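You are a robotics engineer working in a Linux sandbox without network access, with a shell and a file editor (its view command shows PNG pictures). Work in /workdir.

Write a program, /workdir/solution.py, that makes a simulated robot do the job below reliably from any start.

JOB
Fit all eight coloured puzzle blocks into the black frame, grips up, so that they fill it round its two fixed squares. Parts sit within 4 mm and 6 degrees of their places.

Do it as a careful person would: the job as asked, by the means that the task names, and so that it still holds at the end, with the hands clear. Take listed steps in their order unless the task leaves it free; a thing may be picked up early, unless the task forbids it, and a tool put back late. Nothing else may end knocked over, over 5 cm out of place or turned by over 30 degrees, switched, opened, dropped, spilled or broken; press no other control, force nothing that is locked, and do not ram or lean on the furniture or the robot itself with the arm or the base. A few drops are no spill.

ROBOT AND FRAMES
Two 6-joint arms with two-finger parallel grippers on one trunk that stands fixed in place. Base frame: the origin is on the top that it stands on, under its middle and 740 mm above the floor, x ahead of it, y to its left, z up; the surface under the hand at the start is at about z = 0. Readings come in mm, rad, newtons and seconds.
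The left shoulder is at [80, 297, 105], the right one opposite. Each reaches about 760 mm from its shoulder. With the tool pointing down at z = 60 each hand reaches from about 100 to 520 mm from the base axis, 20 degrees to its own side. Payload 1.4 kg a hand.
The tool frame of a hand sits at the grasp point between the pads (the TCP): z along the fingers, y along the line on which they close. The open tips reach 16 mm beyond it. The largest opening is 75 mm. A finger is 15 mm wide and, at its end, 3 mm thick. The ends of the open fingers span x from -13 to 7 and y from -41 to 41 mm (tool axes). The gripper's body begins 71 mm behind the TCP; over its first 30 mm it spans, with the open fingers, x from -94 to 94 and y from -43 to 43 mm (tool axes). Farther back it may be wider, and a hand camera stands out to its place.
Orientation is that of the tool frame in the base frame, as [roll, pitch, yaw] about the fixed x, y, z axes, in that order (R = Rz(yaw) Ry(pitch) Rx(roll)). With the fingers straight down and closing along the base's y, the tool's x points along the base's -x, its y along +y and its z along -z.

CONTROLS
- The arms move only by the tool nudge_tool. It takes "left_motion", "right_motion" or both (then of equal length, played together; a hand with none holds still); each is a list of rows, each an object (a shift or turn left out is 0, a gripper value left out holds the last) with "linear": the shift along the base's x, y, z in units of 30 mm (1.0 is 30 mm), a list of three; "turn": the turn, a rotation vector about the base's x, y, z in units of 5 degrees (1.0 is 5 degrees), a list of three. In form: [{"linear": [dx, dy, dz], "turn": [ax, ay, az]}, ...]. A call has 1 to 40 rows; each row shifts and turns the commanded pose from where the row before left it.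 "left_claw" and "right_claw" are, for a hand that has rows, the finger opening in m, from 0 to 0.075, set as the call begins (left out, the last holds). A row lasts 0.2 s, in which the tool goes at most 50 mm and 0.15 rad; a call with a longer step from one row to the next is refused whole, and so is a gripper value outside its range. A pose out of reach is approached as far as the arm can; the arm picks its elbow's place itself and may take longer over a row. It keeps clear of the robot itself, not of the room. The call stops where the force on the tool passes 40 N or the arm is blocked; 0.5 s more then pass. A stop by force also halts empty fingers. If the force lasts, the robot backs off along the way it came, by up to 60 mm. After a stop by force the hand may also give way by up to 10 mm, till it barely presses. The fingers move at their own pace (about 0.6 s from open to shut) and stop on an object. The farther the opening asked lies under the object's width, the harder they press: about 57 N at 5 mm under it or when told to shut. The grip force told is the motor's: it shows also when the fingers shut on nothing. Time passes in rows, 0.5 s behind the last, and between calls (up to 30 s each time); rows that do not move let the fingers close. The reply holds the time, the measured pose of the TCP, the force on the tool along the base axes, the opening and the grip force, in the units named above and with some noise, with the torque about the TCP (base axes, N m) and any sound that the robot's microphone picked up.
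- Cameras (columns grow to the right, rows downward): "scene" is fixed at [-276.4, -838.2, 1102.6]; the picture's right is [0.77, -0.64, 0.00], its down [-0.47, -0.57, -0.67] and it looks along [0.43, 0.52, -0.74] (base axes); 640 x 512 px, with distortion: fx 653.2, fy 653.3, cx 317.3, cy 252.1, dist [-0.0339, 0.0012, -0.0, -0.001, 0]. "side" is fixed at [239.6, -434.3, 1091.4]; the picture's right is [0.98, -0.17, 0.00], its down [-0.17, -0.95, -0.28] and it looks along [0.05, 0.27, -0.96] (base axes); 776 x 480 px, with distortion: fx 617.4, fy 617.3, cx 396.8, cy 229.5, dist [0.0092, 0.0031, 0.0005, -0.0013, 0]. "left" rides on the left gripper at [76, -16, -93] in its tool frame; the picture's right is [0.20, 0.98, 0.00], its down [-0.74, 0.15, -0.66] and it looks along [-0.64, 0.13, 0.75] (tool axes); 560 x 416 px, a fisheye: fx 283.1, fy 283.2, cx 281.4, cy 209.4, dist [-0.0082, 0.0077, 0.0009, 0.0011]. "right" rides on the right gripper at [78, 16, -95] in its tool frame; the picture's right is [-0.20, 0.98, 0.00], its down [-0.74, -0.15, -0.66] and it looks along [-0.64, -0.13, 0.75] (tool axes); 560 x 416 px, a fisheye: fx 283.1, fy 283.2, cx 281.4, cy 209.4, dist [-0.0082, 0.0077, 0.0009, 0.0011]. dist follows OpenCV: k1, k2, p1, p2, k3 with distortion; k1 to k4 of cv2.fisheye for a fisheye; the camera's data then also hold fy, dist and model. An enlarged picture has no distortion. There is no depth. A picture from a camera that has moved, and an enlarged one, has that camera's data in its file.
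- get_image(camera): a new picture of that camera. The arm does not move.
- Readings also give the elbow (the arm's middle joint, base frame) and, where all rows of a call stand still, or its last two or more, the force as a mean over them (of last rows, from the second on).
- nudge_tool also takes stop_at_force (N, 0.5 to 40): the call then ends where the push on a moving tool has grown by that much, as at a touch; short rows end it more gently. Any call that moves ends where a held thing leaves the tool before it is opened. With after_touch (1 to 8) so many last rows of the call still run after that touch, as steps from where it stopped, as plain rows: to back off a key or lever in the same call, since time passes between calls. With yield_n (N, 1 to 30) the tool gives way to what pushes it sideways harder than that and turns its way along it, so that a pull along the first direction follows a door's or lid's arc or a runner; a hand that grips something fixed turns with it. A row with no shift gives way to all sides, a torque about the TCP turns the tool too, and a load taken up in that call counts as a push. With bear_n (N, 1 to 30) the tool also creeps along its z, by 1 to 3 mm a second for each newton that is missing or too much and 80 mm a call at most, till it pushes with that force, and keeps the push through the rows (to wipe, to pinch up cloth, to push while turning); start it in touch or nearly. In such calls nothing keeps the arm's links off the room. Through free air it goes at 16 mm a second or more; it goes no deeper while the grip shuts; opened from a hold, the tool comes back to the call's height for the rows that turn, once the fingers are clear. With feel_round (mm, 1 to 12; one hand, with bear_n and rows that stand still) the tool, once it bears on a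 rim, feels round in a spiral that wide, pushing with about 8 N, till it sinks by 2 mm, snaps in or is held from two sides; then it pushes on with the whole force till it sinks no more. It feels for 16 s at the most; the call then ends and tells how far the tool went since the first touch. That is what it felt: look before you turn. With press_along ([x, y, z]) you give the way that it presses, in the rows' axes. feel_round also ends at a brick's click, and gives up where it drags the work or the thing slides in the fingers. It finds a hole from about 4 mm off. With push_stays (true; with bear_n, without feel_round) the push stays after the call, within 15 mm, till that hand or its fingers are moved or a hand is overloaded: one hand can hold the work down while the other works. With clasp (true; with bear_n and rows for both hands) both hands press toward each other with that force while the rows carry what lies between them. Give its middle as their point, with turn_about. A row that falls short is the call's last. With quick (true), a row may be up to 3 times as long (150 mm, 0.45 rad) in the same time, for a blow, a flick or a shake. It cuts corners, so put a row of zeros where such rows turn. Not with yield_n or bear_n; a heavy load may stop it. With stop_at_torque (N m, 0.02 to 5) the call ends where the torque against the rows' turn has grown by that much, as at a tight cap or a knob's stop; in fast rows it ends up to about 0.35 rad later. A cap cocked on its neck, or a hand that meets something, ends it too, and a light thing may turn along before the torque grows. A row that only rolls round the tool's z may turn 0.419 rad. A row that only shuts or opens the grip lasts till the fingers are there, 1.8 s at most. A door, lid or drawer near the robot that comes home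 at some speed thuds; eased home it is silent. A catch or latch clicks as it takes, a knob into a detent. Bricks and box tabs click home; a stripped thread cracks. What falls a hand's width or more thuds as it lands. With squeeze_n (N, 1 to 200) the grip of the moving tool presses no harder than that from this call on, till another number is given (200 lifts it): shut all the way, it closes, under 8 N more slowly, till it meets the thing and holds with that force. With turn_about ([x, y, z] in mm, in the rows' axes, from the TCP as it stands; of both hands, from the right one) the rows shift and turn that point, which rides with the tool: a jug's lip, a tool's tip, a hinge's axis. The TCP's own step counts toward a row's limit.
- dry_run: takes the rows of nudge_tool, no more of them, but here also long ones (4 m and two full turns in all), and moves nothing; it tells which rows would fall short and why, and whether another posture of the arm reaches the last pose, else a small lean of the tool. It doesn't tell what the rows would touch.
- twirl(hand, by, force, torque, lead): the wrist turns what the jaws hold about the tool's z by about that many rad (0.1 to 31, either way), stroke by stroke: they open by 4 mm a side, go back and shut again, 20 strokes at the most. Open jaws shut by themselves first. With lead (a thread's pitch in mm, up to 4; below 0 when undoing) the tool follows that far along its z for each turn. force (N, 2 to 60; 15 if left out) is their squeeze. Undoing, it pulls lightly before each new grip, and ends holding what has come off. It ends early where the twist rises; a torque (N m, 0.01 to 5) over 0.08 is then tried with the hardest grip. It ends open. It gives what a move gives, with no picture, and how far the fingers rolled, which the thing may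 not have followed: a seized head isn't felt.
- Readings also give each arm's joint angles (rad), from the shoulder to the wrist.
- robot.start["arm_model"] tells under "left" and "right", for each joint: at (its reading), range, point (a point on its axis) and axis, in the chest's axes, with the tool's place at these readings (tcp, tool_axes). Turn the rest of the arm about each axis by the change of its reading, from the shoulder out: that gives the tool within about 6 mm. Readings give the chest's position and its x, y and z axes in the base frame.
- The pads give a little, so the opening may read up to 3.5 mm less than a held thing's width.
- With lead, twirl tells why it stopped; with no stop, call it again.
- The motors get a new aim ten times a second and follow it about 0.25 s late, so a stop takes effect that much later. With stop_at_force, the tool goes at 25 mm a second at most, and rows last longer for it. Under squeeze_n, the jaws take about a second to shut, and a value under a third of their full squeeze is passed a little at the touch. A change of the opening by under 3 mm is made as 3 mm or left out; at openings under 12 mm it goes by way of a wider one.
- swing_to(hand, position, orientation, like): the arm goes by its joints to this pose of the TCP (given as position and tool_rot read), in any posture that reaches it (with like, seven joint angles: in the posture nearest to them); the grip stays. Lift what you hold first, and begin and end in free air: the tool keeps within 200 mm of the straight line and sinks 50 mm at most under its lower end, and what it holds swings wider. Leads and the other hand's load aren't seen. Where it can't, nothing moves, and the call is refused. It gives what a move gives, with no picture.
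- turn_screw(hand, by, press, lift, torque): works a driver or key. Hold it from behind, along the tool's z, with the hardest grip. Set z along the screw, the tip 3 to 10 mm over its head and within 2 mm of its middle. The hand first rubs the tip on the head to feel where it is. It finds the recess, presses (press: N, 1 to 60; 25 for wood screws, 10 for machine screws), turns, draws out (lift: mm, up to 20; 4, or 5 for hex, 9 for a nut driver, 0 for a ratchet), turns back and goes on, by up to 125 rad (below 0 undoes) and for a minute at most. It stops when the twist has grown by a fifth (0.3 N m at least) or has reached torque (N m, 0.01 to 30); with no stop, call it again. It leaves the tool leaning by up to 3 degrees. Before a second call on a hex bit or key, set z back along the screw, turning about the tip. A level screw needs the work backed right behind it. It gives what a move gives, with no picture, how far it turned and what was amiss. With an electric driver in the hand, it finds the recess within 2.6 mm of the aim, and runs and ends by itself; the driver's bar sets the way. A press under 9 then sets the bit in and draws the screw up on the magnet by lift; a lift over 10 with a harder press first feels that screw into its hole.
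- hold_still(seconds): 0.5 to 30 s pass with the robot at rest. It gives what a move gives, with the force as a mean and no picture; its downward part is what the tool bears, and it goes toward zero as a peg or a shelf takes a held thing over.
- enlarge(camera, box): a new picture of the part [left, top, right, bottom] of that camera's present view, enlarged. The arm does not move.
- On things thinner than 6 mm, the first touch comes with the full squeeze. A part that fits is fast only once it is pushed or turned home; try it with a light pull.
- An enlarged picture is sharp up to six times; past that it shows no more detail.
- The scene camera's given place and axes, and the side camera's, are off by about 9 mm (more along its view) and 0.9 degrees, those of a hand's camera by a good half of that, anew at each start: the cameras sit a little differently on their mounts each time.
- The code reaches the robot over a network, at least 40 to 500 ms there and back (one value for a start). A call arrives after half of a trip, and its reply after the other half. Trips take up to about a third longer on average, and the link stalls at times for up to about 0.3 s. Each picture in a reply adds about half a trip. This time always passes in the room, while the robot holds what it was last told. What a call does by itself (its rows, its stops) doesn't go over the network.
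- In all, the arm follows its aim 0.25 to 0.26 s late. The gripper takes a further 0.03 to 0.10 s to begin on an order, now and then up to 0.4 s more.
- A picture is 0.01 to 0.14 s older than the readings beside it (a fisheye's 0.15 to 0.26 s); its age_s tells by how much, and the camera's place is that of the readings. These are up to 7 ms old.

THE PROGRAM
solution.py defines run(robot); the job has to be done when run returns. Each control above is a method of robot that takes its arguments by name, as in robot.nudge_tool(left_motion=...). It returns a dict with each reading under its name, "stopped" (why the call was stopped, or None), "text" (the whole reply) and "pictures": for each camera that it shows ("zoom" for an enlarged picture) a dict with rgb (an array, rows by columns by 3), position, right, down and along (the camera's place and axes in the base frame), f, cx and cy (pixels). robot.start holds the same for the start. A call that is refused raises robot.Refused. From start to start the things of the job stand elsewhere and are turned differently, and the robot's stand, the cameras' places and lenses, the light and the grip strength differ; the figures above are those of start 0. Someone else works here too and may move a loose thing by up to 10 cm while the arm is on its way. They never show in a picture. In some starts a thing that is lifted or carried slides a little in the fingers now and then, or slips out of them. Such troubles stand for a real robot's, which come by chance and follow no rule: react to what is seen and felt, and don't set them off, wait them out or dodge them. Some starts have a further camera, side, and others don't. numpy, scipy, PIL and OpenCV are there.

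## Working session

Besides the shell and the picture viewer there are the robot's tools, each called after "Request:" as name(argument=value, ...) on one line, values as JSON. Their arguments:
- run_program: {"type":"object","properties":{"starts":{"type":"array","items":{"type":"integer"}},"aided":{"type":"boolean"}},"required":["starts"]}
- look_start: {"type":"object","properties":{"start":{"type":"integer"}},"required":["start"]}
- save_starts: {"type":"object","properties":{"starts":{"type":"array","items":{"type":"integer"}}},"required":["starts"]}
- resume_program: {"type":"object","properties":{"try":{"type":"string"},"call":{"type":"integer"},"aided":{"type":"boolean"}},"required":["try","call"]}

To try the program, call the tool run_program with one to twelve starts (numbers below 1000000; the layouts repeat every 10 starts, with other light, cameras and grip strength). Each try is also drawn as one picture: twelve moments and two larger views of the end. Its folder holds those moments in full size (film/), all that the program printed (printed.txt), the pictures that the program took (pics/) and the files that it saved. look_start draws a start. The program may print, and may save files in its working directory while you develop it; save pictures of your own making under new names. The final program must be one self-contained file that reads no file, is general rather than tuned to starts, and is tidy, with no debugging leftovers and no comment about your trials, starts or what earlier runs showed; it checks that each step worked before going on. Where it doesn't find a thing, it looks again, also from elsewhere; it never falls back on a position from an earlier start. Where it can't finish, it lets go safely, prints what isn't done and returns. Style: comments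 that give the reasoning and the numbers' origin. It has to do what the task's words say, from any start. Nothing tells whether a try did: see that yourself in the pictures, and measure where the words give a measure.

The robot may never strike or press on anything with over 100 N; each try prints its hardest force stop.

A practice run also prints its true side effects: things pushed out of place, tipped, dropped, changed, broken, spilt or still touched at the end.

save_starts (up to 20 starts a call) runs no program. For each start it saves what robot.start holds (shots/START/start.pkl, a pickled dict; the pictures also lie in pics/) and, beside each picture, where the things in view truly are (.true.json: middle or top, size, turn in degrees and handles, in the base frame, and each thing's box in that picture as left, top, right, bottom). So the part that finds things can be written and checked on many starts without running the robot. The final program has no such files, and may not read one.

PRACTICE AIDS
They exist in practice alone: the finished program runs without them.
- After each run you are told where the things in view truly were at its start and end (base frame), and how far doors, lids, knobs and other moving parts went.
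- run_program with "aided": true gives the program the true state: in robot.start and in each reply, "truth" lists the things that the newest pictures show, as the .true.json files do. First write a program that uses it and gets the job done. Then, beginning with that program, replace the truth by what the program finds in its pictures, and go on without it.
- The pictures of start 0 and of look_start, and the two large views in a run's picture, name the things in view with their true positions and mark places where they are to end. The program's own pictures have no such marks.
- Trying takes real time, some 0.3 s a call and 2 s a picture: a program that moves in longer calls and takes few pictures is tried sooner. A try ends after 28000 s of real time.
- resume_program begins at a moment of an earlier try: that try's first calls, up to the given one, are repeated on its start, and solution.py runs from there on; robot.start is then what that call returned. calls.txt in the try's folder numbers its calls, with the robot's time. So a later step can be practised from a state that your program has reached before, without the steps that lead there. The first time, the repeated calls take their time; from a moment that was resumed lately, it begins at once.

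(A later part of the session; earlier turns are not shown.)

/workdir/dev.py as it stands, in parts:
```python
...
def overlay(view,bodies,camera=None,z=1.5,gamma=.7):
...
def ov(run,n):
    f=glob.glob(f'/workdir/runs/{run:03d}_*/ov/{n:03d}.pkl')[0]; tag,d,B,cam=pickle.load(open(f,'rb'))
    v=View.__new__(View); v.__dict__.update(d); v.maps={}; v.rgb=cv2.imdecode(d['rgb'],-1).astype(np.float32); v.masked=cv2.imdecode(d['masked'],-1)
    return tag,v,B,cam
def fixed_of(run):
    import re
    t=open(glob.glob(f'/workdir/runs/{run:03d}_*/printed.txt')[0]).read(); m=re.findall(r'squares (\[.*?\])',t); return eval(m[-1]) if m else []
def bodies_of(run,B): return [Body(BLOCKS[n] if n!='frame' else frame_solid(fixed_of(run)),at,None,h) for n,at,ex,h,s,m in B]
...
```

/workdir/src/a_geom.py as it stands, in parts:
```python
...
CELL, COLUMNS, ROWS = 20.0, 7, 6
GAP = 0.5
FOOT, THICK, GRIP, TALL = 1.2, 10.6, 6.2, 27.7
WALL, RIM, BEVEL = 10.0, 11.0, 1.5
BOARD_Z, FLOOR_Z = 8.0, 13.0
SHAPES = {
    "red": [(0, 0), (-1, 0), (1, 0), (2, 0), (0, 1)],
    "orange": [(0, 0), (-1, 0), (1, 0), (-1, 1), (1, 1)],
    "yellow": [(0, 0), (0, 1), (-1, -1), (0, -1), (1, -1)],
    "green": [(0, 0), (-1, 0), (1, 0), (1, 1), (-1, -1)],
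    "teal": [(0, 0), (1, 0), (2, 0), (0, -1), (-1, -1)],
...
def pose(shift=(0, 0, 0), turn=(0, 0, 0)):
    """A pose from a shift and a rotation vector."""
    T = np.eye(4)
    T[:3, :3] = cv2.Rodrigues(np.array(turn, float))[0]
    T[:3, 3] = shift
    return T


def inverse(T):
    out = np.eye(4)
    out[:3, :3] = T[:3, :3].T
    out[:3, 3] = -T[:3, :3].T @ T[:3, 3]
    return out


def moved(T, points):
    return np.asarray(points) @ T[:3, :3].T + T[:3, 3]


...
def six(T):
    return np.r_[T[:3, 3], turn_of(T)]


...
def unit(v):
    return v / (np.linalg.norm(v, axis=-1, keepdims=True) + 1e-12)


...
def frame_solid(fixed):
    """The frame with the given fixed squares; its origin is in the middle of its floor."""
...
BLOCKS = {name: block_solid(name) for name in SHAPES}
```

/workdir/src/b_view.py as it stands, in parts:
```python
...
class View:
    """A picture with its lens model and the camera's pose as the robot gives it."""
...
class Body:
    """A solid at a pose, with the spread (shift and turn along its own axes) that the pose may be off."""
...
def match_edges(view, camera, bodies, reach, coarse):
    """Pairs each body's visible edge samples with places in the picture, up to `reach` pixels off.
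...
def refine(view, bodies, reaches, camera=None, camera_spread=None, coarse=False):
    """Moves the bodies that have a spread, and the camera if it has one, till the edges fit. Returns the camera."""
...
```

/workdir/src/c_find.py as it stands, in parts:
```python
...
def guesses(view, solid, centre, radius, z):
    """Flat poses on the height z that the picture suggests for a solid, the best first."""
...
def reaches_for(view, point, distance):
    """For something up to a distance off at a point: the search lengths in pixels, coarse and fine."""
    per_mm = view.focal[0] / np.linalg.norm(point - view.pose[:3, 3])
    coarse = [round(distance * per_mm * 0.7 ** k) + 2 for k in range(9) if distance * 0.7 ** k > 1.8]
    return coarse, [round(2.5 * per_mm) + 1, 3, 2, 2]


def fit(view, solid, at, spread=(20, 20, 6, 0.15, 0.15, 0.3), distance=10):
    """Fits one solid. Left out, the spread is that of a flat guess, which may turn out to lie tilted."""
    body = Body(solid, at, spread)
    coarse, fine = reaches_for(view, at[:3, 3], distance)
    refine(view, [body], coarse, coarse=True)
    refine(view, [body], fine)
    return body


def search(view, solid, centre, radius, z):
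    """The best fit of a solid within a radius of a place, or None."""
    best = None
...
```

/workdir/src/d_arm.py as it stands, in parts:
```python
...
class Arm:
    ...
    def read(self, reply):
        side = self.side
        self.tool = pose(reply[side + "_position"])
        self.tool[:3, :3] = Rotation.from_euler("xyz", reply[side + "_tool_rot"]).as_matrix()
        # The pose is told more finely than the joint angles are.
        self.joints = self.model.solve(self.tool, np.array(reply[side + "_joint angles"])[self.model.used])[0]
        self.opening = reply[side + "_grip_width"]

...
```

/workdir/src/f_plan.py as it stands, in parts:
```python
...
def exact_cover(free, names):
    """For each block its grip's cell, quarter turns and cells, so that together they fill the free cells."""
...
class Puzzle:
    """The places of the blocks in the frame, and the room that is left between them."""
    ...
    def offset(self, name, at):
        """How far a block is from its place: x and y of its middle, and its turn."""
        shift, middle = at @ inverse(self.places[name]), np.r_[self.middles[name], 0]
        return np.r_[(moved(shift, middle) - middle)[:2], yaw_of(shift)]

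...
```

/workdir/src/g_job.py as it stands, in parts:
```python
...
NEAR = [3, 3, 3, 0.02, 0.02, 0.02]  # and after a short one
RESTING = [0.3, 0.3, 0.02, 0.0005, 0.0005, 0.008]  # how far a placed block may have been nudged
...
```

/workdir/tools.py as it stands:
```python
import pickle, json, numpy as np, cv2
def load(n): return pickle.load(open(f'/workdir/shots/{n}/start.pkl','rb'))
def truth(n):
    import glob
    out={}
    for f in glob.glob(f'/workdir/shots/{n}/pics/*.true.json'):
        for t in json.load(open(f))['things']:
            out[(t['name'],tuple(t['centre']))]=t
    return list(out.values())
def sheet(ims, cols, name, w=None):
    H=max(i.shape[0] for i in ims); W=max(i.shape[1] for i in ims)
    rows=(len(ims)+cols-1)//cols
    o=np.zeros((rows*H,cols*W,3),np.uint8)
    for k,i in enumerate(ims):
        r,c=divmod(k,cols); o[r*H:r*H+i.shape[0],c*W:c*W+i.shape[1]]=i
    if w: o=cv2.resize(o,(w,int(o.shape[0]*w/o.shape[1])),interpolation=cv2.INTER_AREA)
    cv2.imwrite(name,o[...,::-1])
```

View /workdir/runs/008_start8/film.png

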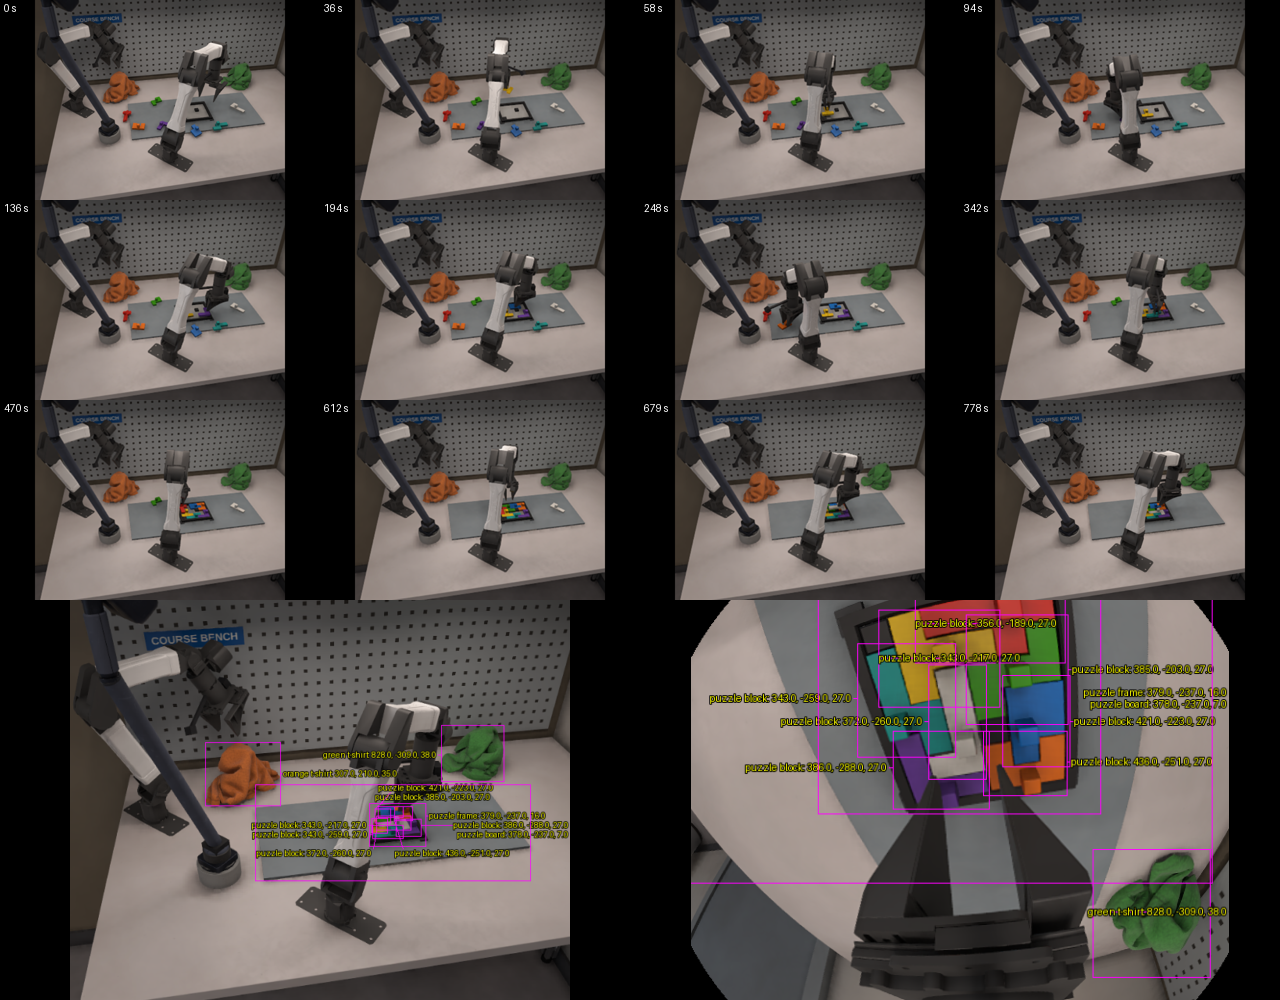

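```bash
cd /workdir && python - <<'E'
import re
p='src/a_geom.py'; s=open(p).read()
s=s.replace("FOOT, THICK, GRIP, TALL = 1.2, 10.6, 6.2, 27.7","FOOT, THICK, GRIP, TALL = 1.2, 10.55, 6.3, 27.45")
s=s.replace("WALL, RIM, BEVEL = 10.0, 11.0, 1.5","WALL, RIM, BEVEL = 10.0, 11.0, 1.4")
s=s.replace("GAP = 0.5","GAP = 0.45")
open(p,'w').write(s)
p='src/c_find.py'; s=open(p).read()
s=s.replace("""    refine(view, [body], fine)
    return body
""","""    refine(view, [body], fine)
    # Folds and shadows offer edges anywhere, so the outline has to be of the right colour as well.
    coloured = match_edges(view, view.pose, [body], fine[0] // 2 + 1, coarse=True)[0][3]
    body.score = min(body.support, coloured.sum() / max(len(coloured), 20))
    return body
""")
open(p,'w').write(s)
E
cat > t13.py <<'E'
from dev import *
import sys
cam=sys.argv[1]; res={}
order=['red','green','blue','orange','yellow','white','purple','teal']
t0=time.time(); cnt=0
for n in map(int,sys.argv[2:]):
    s=load(n)
    if cam not in s['pictures']: continue
    v=View(s['pictures'][cam]); T=[t for t in truth(n) if t['name']=='puzzle block']
    out=[]
    for name,solid in [('frame',frame_solid([])),*BLOCKS.items()]:
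        o=[]
        for g,at in guesses(v,solid,np.array([330,-215.]),500,FLOOR_Z if name=='frame' else BOARD_Z)[:5]:
            b=fit(v,solid,at); cnt+=1
            c=moved(b.at,solid.corners.reshape(-1,3).max(0)/2+solid.corners.reshape(-1,3).min(0)/2)
            d=min(np.hypot(*(c-t['centre'])[:2]) for t in (T if name!='frame' else [t for t in truth(n) if 'frame' in t['name']]))
            o.append((b.score,g,d,b.seen))
        good=[x for x in o if x[2]<45]; bad=[x for x in o if x[2]>=45]
        f=lambda L:'%2.0f/%2.0f'%(100*max(L)[0],100*max(L)[1]) if L else '  -  '
        out.append(f'{name[:3]} {f(good)} {f(bad)}')
    print(n,'|'.join(out))
print(time.time()-t0,cnt)
E
python t13.py scene 0 1 2 3 4 5 6 7 8 9 10 11 12 13 14 15 16 17 18 19
```

```text
0 fra 88/63   -  |red 92/78   -  |ora 94/54   -  |yel 87/44   -  |gre 55/31 43/34|tea 99/73   -  |blu 94/85   -  |pur 91/42 55/41|whi 67/77 30/53
1 fra 92/58   -  |red 96/82   -  |ora 86/56   -  |yel 71/68 72/51|gre 83/38   -  |tea 100/78 74/44|blu 97/59   -  |pur   -     -  |whi 70/64 65/50
2 fra 97/61   -  |red 92/73   -  |ora 93/84 53/51|yel 93/85   -  |gre 96/39 50/35|tea 92/74   -  |blu 93/81   -  |pur 89/63   -  |whi 83/87 35/40
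3 fra 61/38   -  |red 88/75   -  |ora 92/55   -  |yel 79/82   -  |gre 91/74   -  |tea 87/79   -  |blu 91/85   -  |pur 94/70 55/43|whi 72/72 25/44
4 fra   -     -  |red 96/82   -  |ora 85/85   -  |yel 93/49   -  |gre 96/36 46/36|tea 97/76   -  |blu 94/81   -  |pur 97/33   -  |whi 77/76 36/51
5 fra 90/37   -  |red 88/83   -  |ora 89/47 42/44|yel 96/80   -  |gre 92/79 27/34|tea 99/78   -  |blu 97/86   -  |pur 89/34 44/35|whi 79/89 32/56
6 fra 71/50   -  |red 89/77   -  |ora 99/85 59/53|yel 100/83   -  |gre 47/36 34/37|tea 93/83   -  |blu 99/90   -  |pur 48/38 42/34|whi 89/79 51/57
7 fra 71/52   -  |red 93/78   -  |ora 90/86 47/47|yel 93/83   -  |gre 47/32   -  |tea 97/82   -  |blu 98/91   -  |pur 98/81   -  |whi 73/70 49/53
8 fra 63/34   -  |red 89/64   -  |ora 99/52   -  |yel   -     -  |gre 93/81   -  |tea 96/81   -  |blu 96/80   -  |pur 66/40   -  |whi 67/70 49/55
9 fra   -     -  |red   -     -  |ora 89/69   -  |yel 80/85   -  |gre 100/82 35/38|tea 54/34   -  |blu 96/83   -  |pur 100/38 58/43|whi 84/79 42/51
10 fra 94/69 37/32|red 92/78   -  |ora 76/68   -  |yel 91/49   -  |gre 92/80   -  |tea 98/69   -  |blu 93/83   -  |pur 41/32 43/30|whi 59/72 51/58
11 fra 60/42 61/31|red   -   46/41|ora 87/47 59/49|yel   -   84/80|gre   -   78/65|tea   -   99/80|blu 99/85 66/61|pur 89/51 48/32|whi 36/45 75/73
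12 fra 96/65   -  |red 89/76   -  |ora 88/83   -  |yel 87/87   -  |gre 92/80 46/42|tea 92/80   -  |blu 98/82   -  |pur 95/66 59/42|whi 85/83 45/46
13 fra 71/57   -  |red 90/80   -  |ora 93/48   -  |yel 84/85   -  |gre 91/78   -  |tea 99/80   -  |blu 98/85   -  |pur 93/62   -  |whi 74/80 25/43
14 fra 57/41   -  |red 92/82   -  |ora 87/85   -  |yel 61/54   -  |gre 87/80   -  |tea 99/73 80/55|blu 89/84 56/60|pur   -     -  |whi 73/68 51/55
15 fra 99/53   -  |red 84/83   -  |ora 87/52 48/47|yel 95/44   -  |gre 88/81 36/38|tea 98/75   -  |blu 99/84   -  |pur 89/56   -  |whi 73/86 39/54
16 fra 79/60 40/33|red 100/79   -  |ora 92/45   -  |yel 71/67   -  |gre   -     -  |tea 98/80   -  |blu 98/88   -  |pur 97/72 61/47|whi 73/75 41/53
17 fra 50/42 51/35|red   -   95/78|ora   -   96/86|yel 95/85   -  |gre 37/38 50/42|tea 98/84 41/48|blu 100/90   -  |pur 93/74 58/43|whi 78/65 45/53
18 fra 55/37   -  |red 94/72   -  |ora 92/49   -  |yel 99/84   -  |gre 89/84   -  |tea 96/84   -  |blu 54/64   -  |pur 98/73   -  |whi 77/73 39/56
19 fra 70/53   -  |red 95/45   -  |ora 93/50   -  |yel 93/83   -  |gre 64/45 43/34|tea 94/77   -  |blu 96/83   -  |pur 81/48 29/33|whi 80/71 49/55
123.54283833503723 801
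```

```bash
cd /workdir && cat > t14.py <<'E'
from dev import *
import sys
t0=time.time()
for run,N in ((8,158),(7,40)):
  for n in range(1,N):
    try: tag,v,B,cam=ov(run,n)
    except Exception: break
    if tag!='inspect': continue
    out=[]; t0=time.time()
    for name,solid in [('frame',frame_solid([])),*BLOCKS.items()]:
        o=[]
        for g,at in guesses(v,solid,B[0][1][:3,3],300,FLOOR_Z if name=='frame' else BOARD_Z)[:4]:
            b=fit(v,solid,at); o.append((b.score,b.at[:3,3]))
        o.sort(key=lambda x:-x[0]); keep=[]
        for s,p in o:
            if all(np.linalg.norm(p-q)>40 for _,q in keep): keep.append((s,p))
        out.append(name[:3]+' '+'/'.join('%2.0f'%(100*s) for s,_ in keep[:2]).ljust(5))
    print(run,n,B[0][0][:3],'|'.join(out),'%.1f'%(time.time()-t0))
E
python t14.py
```

```text
8 1 fra fra 95   |red      |ora      |yel 100  |gre 100  |tea 96   |blu      |pur      |whi 80/45 2.6
8 3 yel fra 99   |red      |ora      |yel 99   |gre 54   |tea      |blu      |pur      |whi 81    2.4
8 18 pur fra 92   |red 98   |ora 97   |yel 87   |gre 99   |tea 94   |blu 94   |pur 93   |whi 74/45 3.3
8 35 blu fra 44   |red      |ora      |yel 84   |gre      |tea 100  |blu 88   |pur 76   |whi 59/45 2.8
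8 48 ora fra      |red 92   |ora 96   |yel 81   |gre 91   |tea      |blu 96   |pur      |whi 46/39 2.5
8 54 ora fra 82   |red 93   |ora 99   |yel 86   |gre      |tea      |blu 87   |pur      |whi 48/44 2.7
8 71 tea fra 55   |red      |ora 79   |yel 94   |gre      |tea 100  |blu 77   |pur 65   |whi 77/41 3.1
8 88 red fra      |red 92   |ora 40/36|yel      |gre 96   |tea      |blu      |pur      |whi 24/21 2.9
8 94 red fra      |red 99   |ora 50/26|yel      |gre 84   |tea      |blu 99   |pur      |whi 51/ 8 2.8
8 117 gre fra      |red 53   |ora 46/37|yel      |gre 100  |tea      |blu 99   |pur      |whi 58/28 3.2
8 132 whi fra      |red      |ora      |yel      |gre 37   |tea      |blu      |pur      |whi 69    1.9
8 137 whi fra      |red      |ora 80   |yel      |gre      |tea      |blu      |pur      |whi 84/47 2.1
```

```bash
cd /workdir && cat > t15.py <<'E'
from dev import *
ims=[]
for n in (35,117,132,94):
    tag,v,B,cam=ov(8,n); solid=BLOCKS['white']
    bs=[fit(v,solid,at) for g,at in guesses(v,solid,B[0][1][:3,3],300,BOARD_Z)[:4]]
    b=max(bs,key=lambda b:b.score); print(n,b.score,b.support,b.seen,six(b.at))
    ims.append(overlay(v,[b],z=1.4))
sheet(ims,2,'view/s.png')
E
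python t15.py
```

```text
35 0.5922149 0.6357615894039735 151 [ 360.616 -178.521   13.102   -0.17     0.077    0.755]
117 0.5787023 0.8113207547169812 53 [ 438.068 -215.12     5.968    0.101    0.016   -0.824]
132 0.6929985 1.0 136 [ 546.975 -412.122   12.241   -0.048   -0.049    1.388]
94 0.5070422535211268 0.5070422535211268 71 [ 303.144 -182.311    9.982    0.171    0.08     0.457]
```

View /workdir/view/s.png

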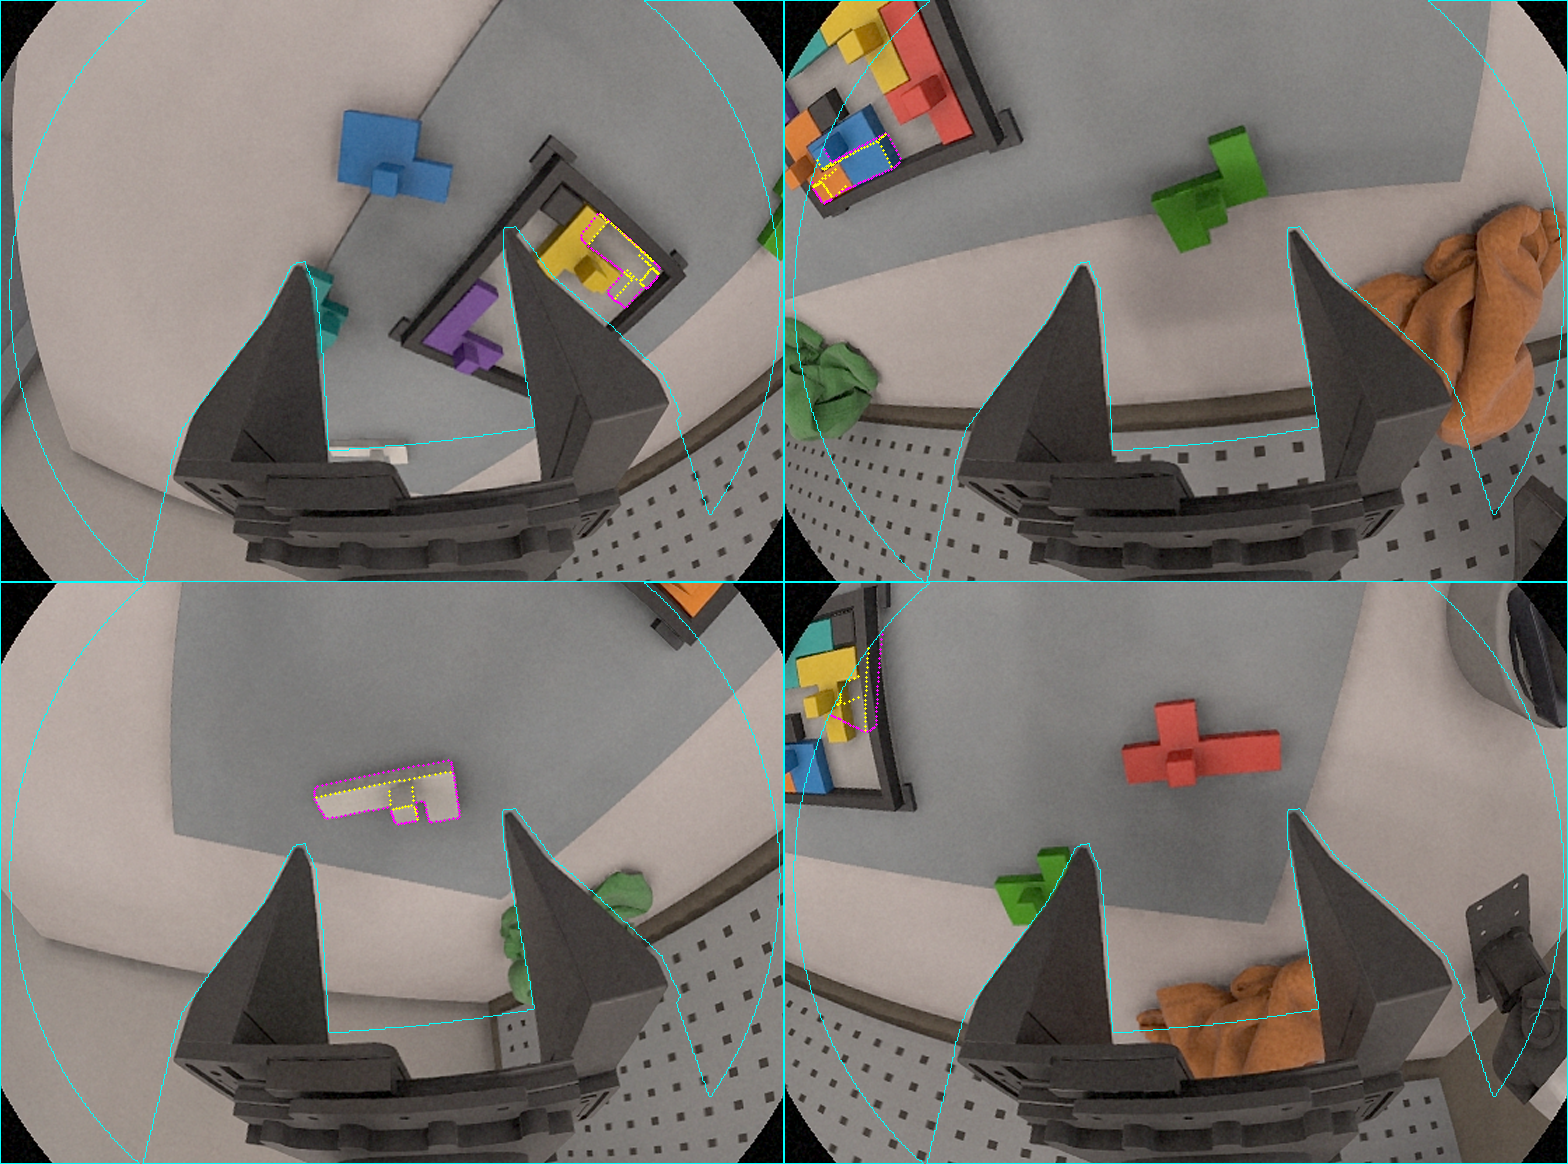

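```bash
cd /workdir && cat > t16.py <<'E'
# re-fit recorded sights with the present code
from dev import *
import sys
run=int(sys.argv[1]); FX=fixed_of(run)
P=Puzzle(FX,exact_cover(set(itertools.product(range(7),range(6)))-set(FX),list(SHAPES)))
np.set_printoptions(precision=2)
for n in range(int(sys.argv[2]),int(sys.argv[3])):
    tag,v,B,cam=ov(run,n)
    if tag!='sight' or not B[-1][3]: continue
    name=B[-1][0]; outs=[]
    for trial in range(3):
        rng=np.random.default_rng(trial)
        c0=cam@pose(rng.normal(0,1,3)*trial,rng.normal(0,.004,3)*trial)
        bodies=[Body(P.solid,np.eye(4))]+[Body(BLOCKS[b[0]],b[1]) for b in B[1:-1]]+[Body(BLOCKS[name],c0@inverse(cam)@B[-1][1]@pose(rng.normal(0,.4,3)*trial),[1,1,1,.03,.03,.03],True)]
        coarse,fine=reaches_for(v,v.pose[:3,3]+(P.places[name][:3,3]-cam[:3,3]),6)
        c=refine(v,bodies,coarse,c0,NEAR,coarse=True)
        c=refine(v,bodies,fine[:2],c,NEAR)
        for b in bodies[1:-1]: b.spread=RESTING
        c=refine(v,bodies,fine[1:],c,NEAR)
        at=bodies[-1].at; low=moved(at,BLOCKS[name].corners.reshape(-1,3))[:,2].min()-FOOT
        outs.append(f'{P.offset(name,at)*[1,1,57]} {at[2,3]:.1f} {low:.1f}')
    print(n,name[:3],P.offset(name,B[-1][1])*[1,1,57],'%.1f'%B[-1][1][2,3],'->',' '.join(outs),' '.join('%.2f'%b.support for b in (bodies[0],bodies[-1])))
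E
python t16.py 8 98 116; python t16.py 8 142 157
```

```text
99 red [-3.   -0.27 -0.34] 48.5 -> [-3.01 -0.82 -0.34] 47.7 47.4 [-3.01 -0.83 -0.34] 47.7 47.3 [-3.01 -0.83 -0.35] 47.7 47.3 0.88 0.95
100 red [-1.08 -0.7   0.07] 34.5 -> [-1.24 -1.21  0.11] 34.4 34.2 [-1.24 -1.24  0.1 ] 34.3 34.1 [-1.24 -1.25  0.1 ] 34.3 34.1 0.86 0.93
101 red [-0.49  0.08 -0.01] 13.2 -> [-0.54 -0.14 -0.43] 13.5 13.3 [-0.54 -0.14 -0.43] 13.5 13.3 [-0.54 -0.14 -0.43] 13.5 13.3 0.86 0.91
102 red [-0.9  -0.82  0.06] 13.7 -> [-1.02 -1.41  0.05] 13.6 13.3 [-1.02 -1.41  0.05] 13.6 13.3 [-1.02 -1.41  0.05] 13.6 13.3 0.89 0.96
103 red [-0.1  -2.9   0.06] 14.2 -> [-0.19 -3.6  -0.34] 13.4 13.1 [-0.19 -3.6  -0.34] 13.4 13.1 [-0.2  -3.6  -0.34] 13.4 13.1 0.88 0.87
104 red [ 0.01 -2.75  0.06] 14.4 -> [-0.16 -3.53 -0.34] 13.4 13.2 [-0.16 -3.54 -0.34] 13.4 13.2 [-0.17 -3.54 -0.34] 13.5 13.2 0.88 0.86
105 red [ 0.07 -2.7   0.05] 14.5 -> [-0.18 -3.59 -0.34] 13.6 13.3 [-0.19 -3.6  -0.34] 13.6 13.3 [-0.19 -3.6  -0.34] 13.6 13.3 0.89 0.88
106 red [ 0.2  -2.3  -0.01] 12.8 -> [-0.06 -3.26 -0.33] 11.7 11.5 [-0.07 -3.27 -0.33] 11.7 11.5 [-0.07 -3.27 -0.33] 11.7 11.5 0.89 0.86
107 red [ 0.18 -0.23  0.11] 12.8 -> [-0.07 -0.99  0.12] 11.7 11.0 [-0.07 -0.99  0.12] 11.7 10.9 [-0.08 -0.99  0.12] 11.7 10.9 0.88 0.96
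108 red [ 0.91 -2.89  0.22] 12.7 -> [ 0.46 -4.01  0.25] 11.5 10.2 [ 0.46 -4.02  0.25] 11.5 10.1 [ 0.45 -4.02  0.24] 11.5 10.1 0.86 0.97
109 red [-0.66 -2.01  0.29] 12.6 -> [-0.82 -2.69 -0.13] 11.9 10.7 [-0.83 -2.7  -0.13] 11.9 10.7 [-0.9  -2.74  0.26] 11.9 10.8 0.87 0.99
110 red [-0.63 -2.01  0.29] 12.7 -> [-0.85 -2.76  0.27] 11.9 10.8 [-0.85 -2.77  0.27] 11.9 10.8 [-1.11 -3.34 -0.14] 11.1 10.5 0.87 0.73
111 red [-0.61 -2.03  0.29] 12.6 -> [-0.83 -2.77  0.27] 11.9 10.8 [-1.08 -3.47 -0.24] 11.2 10.2 [-1.06 -3.44 -0.21] 11.2 10.3 0.88 0.80
112 red [0.99 1.52 0.19] 6.7 -> [0.43 0.55 0.28] 5.5 5.1 [0.43 0.54 0.28] 5.5 5.1 [0.41 0.52 0.28] 5.5 5.1 0.86 0.96
113 red [ 0.85  1.24 -0.11] 2.7 -> [ 0.69  0.69 -0.18] 2.5 2.3 [ 0.73  0.64 -0.19] 2.6 2.4 [ 0.72  0.64 -0.19] 2.6 2.4 0.83 0.76
114 red [0.68 0.93 0.06] 2.6 -> [0.42 0.55 0.37] 2.3 1.1 [ 0.58  0.45 -0.03] 2.6 2.5 [0.42 0.6  0.34] 2.4 1.2 0.87 0.89
143 whi [ 5.13 -2.5   0.64] 50.5 -> [ 2.46 -2.02  0.71] 49.8 49.2 [ 3.93 -2.45  1.09] 51.4 50.5 [ 4.01 -2.48  1.12] 51.5 50.7 0.89 0.73
144 whi [-0.14 -3.6   1.06] 34.9 -> [ 0.5  -3.96  1.03] 36.8 35.1 [ 0.62 -4.    1.02] 37.0 35.4 [ 0.65 -4.02  1.02] 37.0 35.4 0.82 0.77
145 whi [-0.56 -0.19  0.63] 13.6 -> [ 0.06 -0.52  0.57] 15.5 14.8 [ 0.39 -0.77  0.49] 16.2 15.2 [ 0.42 -0.76  0.52] 16.2 15.2 0.81 0.67
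146 whi [-0.82 -0.75  0.66] 14.0 -> [-0.91 -0.64  0.76] 14.3 14.0 [-0.72 -0.73  0.74] 14.6 14.6 [-0.64 -0.77  0.74] 14.7 14.7 0.76 0.63
147 whi [-0.85 -0.71  0.64] 13.8 -> [-0.85 -0.59  0.67] 14.1 13.9 [-0.74 -0.64  0.66] 14.3 14.0 [-0.66 -0.69  0.65] 14.4 14.1 0.82 0.59
148 whi [ 0.8  -1.54  0.83] 12.7 -> [ 0.84 -1.44  0.87] 12.9 12.6 [ 0.93 -1.49  0.86] 13.1 12.6 [ 0.9  -1.48  0.91] 13.1 12.6 0.78 0.66
149 whi [ 0.82 -0.12  0.74] 12.7 -> [ 1.61 -0.71  0.5 ] 15.0 13.5 [ 1.6  -0.72  0.52] 15.0 13.5 [ 1.61 -0.73  0.53] 15.0 13.5 0.80 0.81
150 whi [ 0.9  -0.34  0.75] 12.8 -> [ 1.65 -0.82  0.52] 14.9 13.5 [ 1.85 -0.92  0.54] 15.2 13.8 [ 1.88 -0.88  0.52] 15.1 13.7 0.78 0.78
151 whi [ 0.8  -0.42  0.76] 13.1 -> [ 0.8  -0.32  0.71] 13.1 12.8 [ 1.69 -0.93  0.59] 15.2 13.8 [ 1.75 -0.9   0.56] 15.1 13.8 0.80 0.80
152 whi [ 0.59 -0.61  0.81] 13.1 -> [ 0.55 -0.47  0.85] 13.3 13.2 [ 0.65 -0.52  0.83] 13.5 13.3 [ 1.39 -0.98  0.77] 15.2 13.9 0.74 0.66
153 whi [1.05 0.79 0.68] 5.8 -> [1.17 0.83 0.62] 6.2 5.4 [1.3  0.76 0.6 ] 6.4 5.5 [1.38 0.71 0.58] 6.6 5.6 0.71 0.64
154 whi [-0.38  0.6  -0.21] 2.4 -> [-0.97  0.97 -0.22] 1.6 -0.0 [-0.87  0.92 -0.24] 1.7 0.1 [-0.75  0.86 -0.24] 1.9 0.1 0.81 0.85
155 whi [-0.58  0.42  0.64] 2.5 -> [-0.92  0.7   0.73] 1.9 0.1 [-0.9   0.69  0.73] 1.9 0.1 [-0.89  0.69  0.73] 1.9 0.1 0.74 0.91
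```

```bash
cd /workdir && cat > t17.py <<'E'
from dev import *
import sys
run=int(sys.argv[1]); FX=fixed_of(run)
P=Puzzle(FX,exact_cover(set(itertools.product(range(7),range(6)))-set(FX),list(SHAPES)))
ims=[]
for n in map(int,sys.argv[2:]):
    tag,v,B,cam=ov(run,n); name=B[-1][0]
    bodies=[Body(P.solid,np.eye(4))]+[Body(BLOCKS[b[0]],b[1]) for b in B[1:-1]]+[Body(BLOCKS[name],B[-1][1],[1,1,1,.03,.03,.03],True)]
    coarse,fine=reaches_for(v,v.pose[:3,3]+(P.places[name][:3,3]-cam[:3,3]),6)
    c=refine(v,bodies,coarse,cam,NEAR,coarse=True)
    c=refine(v,bodies,fine[:2],c,NEAR)
    for b in bodies[1:-1]: b.spread=RESTING
    c=refine(v,bodies,fine[1:],c,NEAR)
    print(v.size,v.focal,coarse,fine)
    ims.append(overlay(v,bodies,c,z=1.6))
sheet(ims,2,'view/s.png')
E
python t17.py 8 103 147
```

```text
[560 560] [711.4 711.4] [28, 20, 15, 11] [12, 3, 2, 2]
[560 560] [704.4 704.4] [28, 20, 15, 11] [12, 3, 2, 2]
```

View /workdir/view/s.png

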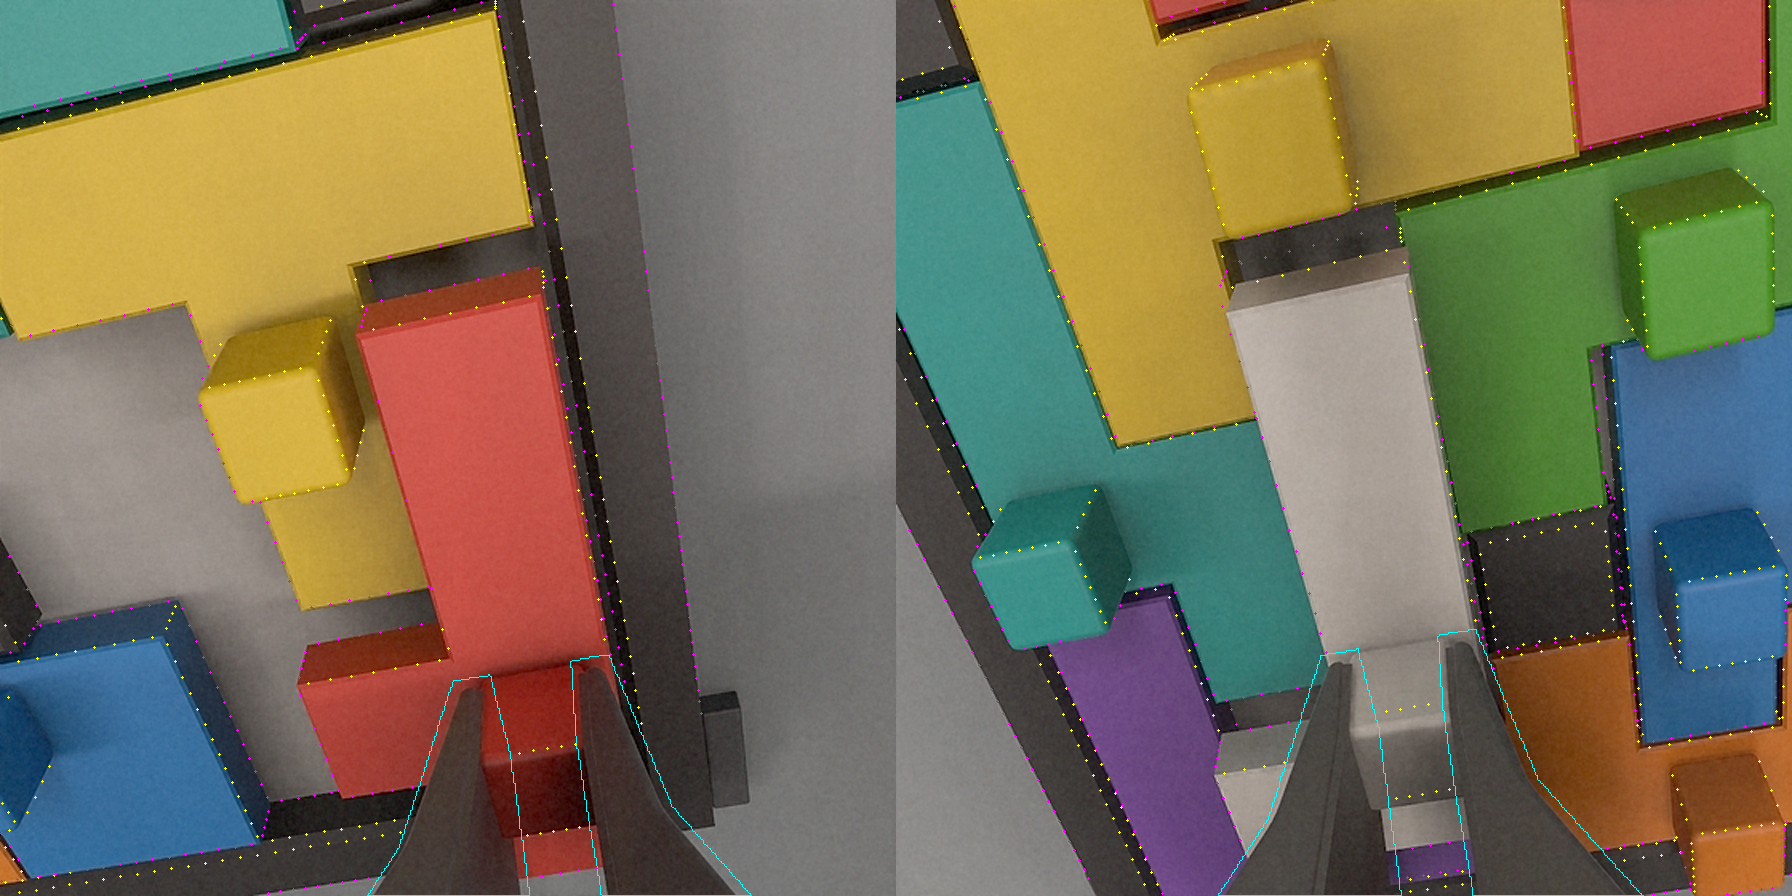

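```bash
cd /workdir && cat > t18.py <<'E'
from dev import *
import sys
run=int(sys.argv[1]); ims=[]
np.set_printoptions(precision=2)
for n in map(int,sys.argv[2:]):
    tag,v,B,cam=ov(run,n); name,at=B[-1][:2]; cam=v.pose if cam is None else cam
    others=bodies_of(run,B[:-1])
    ray=unit(at[:3,3]-cam[:3,3]); res=[]
    for d in (-6,-4.5,-3,-1.5,0,1.5,3):
        b=Body(BLOCKS[name],pose(d*ray)@at,[3,3,3,.05,.05,.05])
        refine(v,[b]+others,[8,5,3,2,2],cam)
        res.append(b); o=six(inverse(at)@b.at)*[1,1,1,57,57,57]
        print(n,name,d,o,b.matched,b.seen)
    b=max(res,key=lambda b:b.matched); ims.append(overlay(v,[b],cam,z=1.6))
sheet(ims,2,'view/s.png')
E
grep -n "held\|\[14[0-3]\]" runs/008_start8/printed.txt | tail -6; python t18.py 8 142 147 103 98
```

```text
440:held [-1.04  0.28  1.16  0.15  0.2  -0.03]
449:   [140] close whi 0.81/85
451:   [141] close whi 0.69/88
454:   [142] close whi 0.70/67
455:held [-0.17 -1.16 -0.02 -0.19  0.61  0.34]
456:   [143] sight fra 0.78/133 yel 0.87/82 pur 0.65/17 blu 0.83/35 ora 0.85/33 tea 0.93/69 red 0.98/56 gre 0.85/85 whi 0.46/65
142 white -6 [-4.37  0.87  5.18 -0.52  0.72 -0.32] 28 68
142 white -4.5 [-1.75  0.76  1.75  2.83 -1.55  0.26] 48 99
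142 white -3 [ 0.51  0.   -0.43  0.38 -2.    0.37] 45 68
142 white -1.5 [ 0.1   0.24  0.44  0.98 -0.37  0.02] 55 74
142 white 0 [ 0.11  0.24  0.43  0.97 -0.37  0.02] 55 74
142 white 1.5 [ 0.95 -0.21 -0.87  0.04  0.14 -0.17] 46 69
142 white 3 [ 1.99 -0.63 -2.34 -0.51 -1.02 -0.05] 51 69
147 white -6 [-2.19  1.1   3.67  1.18  1.56  0.25] 44 88
147 white -4.5 [-1.54  0.76  2.58  0.47  2.14 -0.  ] 43 62
147 white -3 [-1.25  0.76  2.43  0.93  1.75 -0.15] 42 61
147 white -1.5 [-1.1   0.77  2.42  1.32  1.4  -0.14] 47 65
147 white 0 [ 0.12 -0.02 -0.16 -0.2  -0.04  0.03] 39 63
147 white 1.5 [ 0.53 -0.21 -0.84 -0.18 -0.68  0.06] 41 64
147 white 3 [ 1.34 -0.32 -1.05  0.54  1.45 -0.66] 44 64
103 red -6 [ 1.58 -1.36  3.55 -2.47  0.32 -0.15] 64 107
103 red -4.5 [ 1.87 -1.54  4.33 -3.86  0.46  0.08] 72 107
103 red -3 [-0.09 -0.01 -0.13  0.8  -0.01 -0.38] 66 75
103 red -1.5 [-0.09 -0.   -0.14  0.79  0.01 -0.39] 64 75
103 red 0 [-0.11  0.   -0.14  0.1   0.03  0.01] 72 74
103 red 1.5 [-0.11  0.01 -0.15  0.11  0.03  0.01] 71 74
103 red 3 [-1.07  0.46 -1.21  0.2   0.09 -0.78] 61 75
98 red -6 [ 3.4  -1.28  3.58 -3.5   0.28  0.07] 53 111
98 red -4.5 [ 0.88 -0.59  1.52 -0.71 -1.2  -0.08] 66 106
98 red -3 [ 0.77 -0.48  1.26 -0.33 -1.27 -0.08] 62 97
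98 red -1.5 [-0.3   0.11 -0.41  0.24  0.34  0.04] 79 81
98 red 0 [-0.31  0.12 -0.43  0.25  0.35  0.04] 78 80
98 red 1.5 [-0.31  0.12 -0.43  0.25  0.35  0.04] 78 80
98 red 3 [-0.26  0.1  -0.37  0.25  0.27  0.01] 90 91
```

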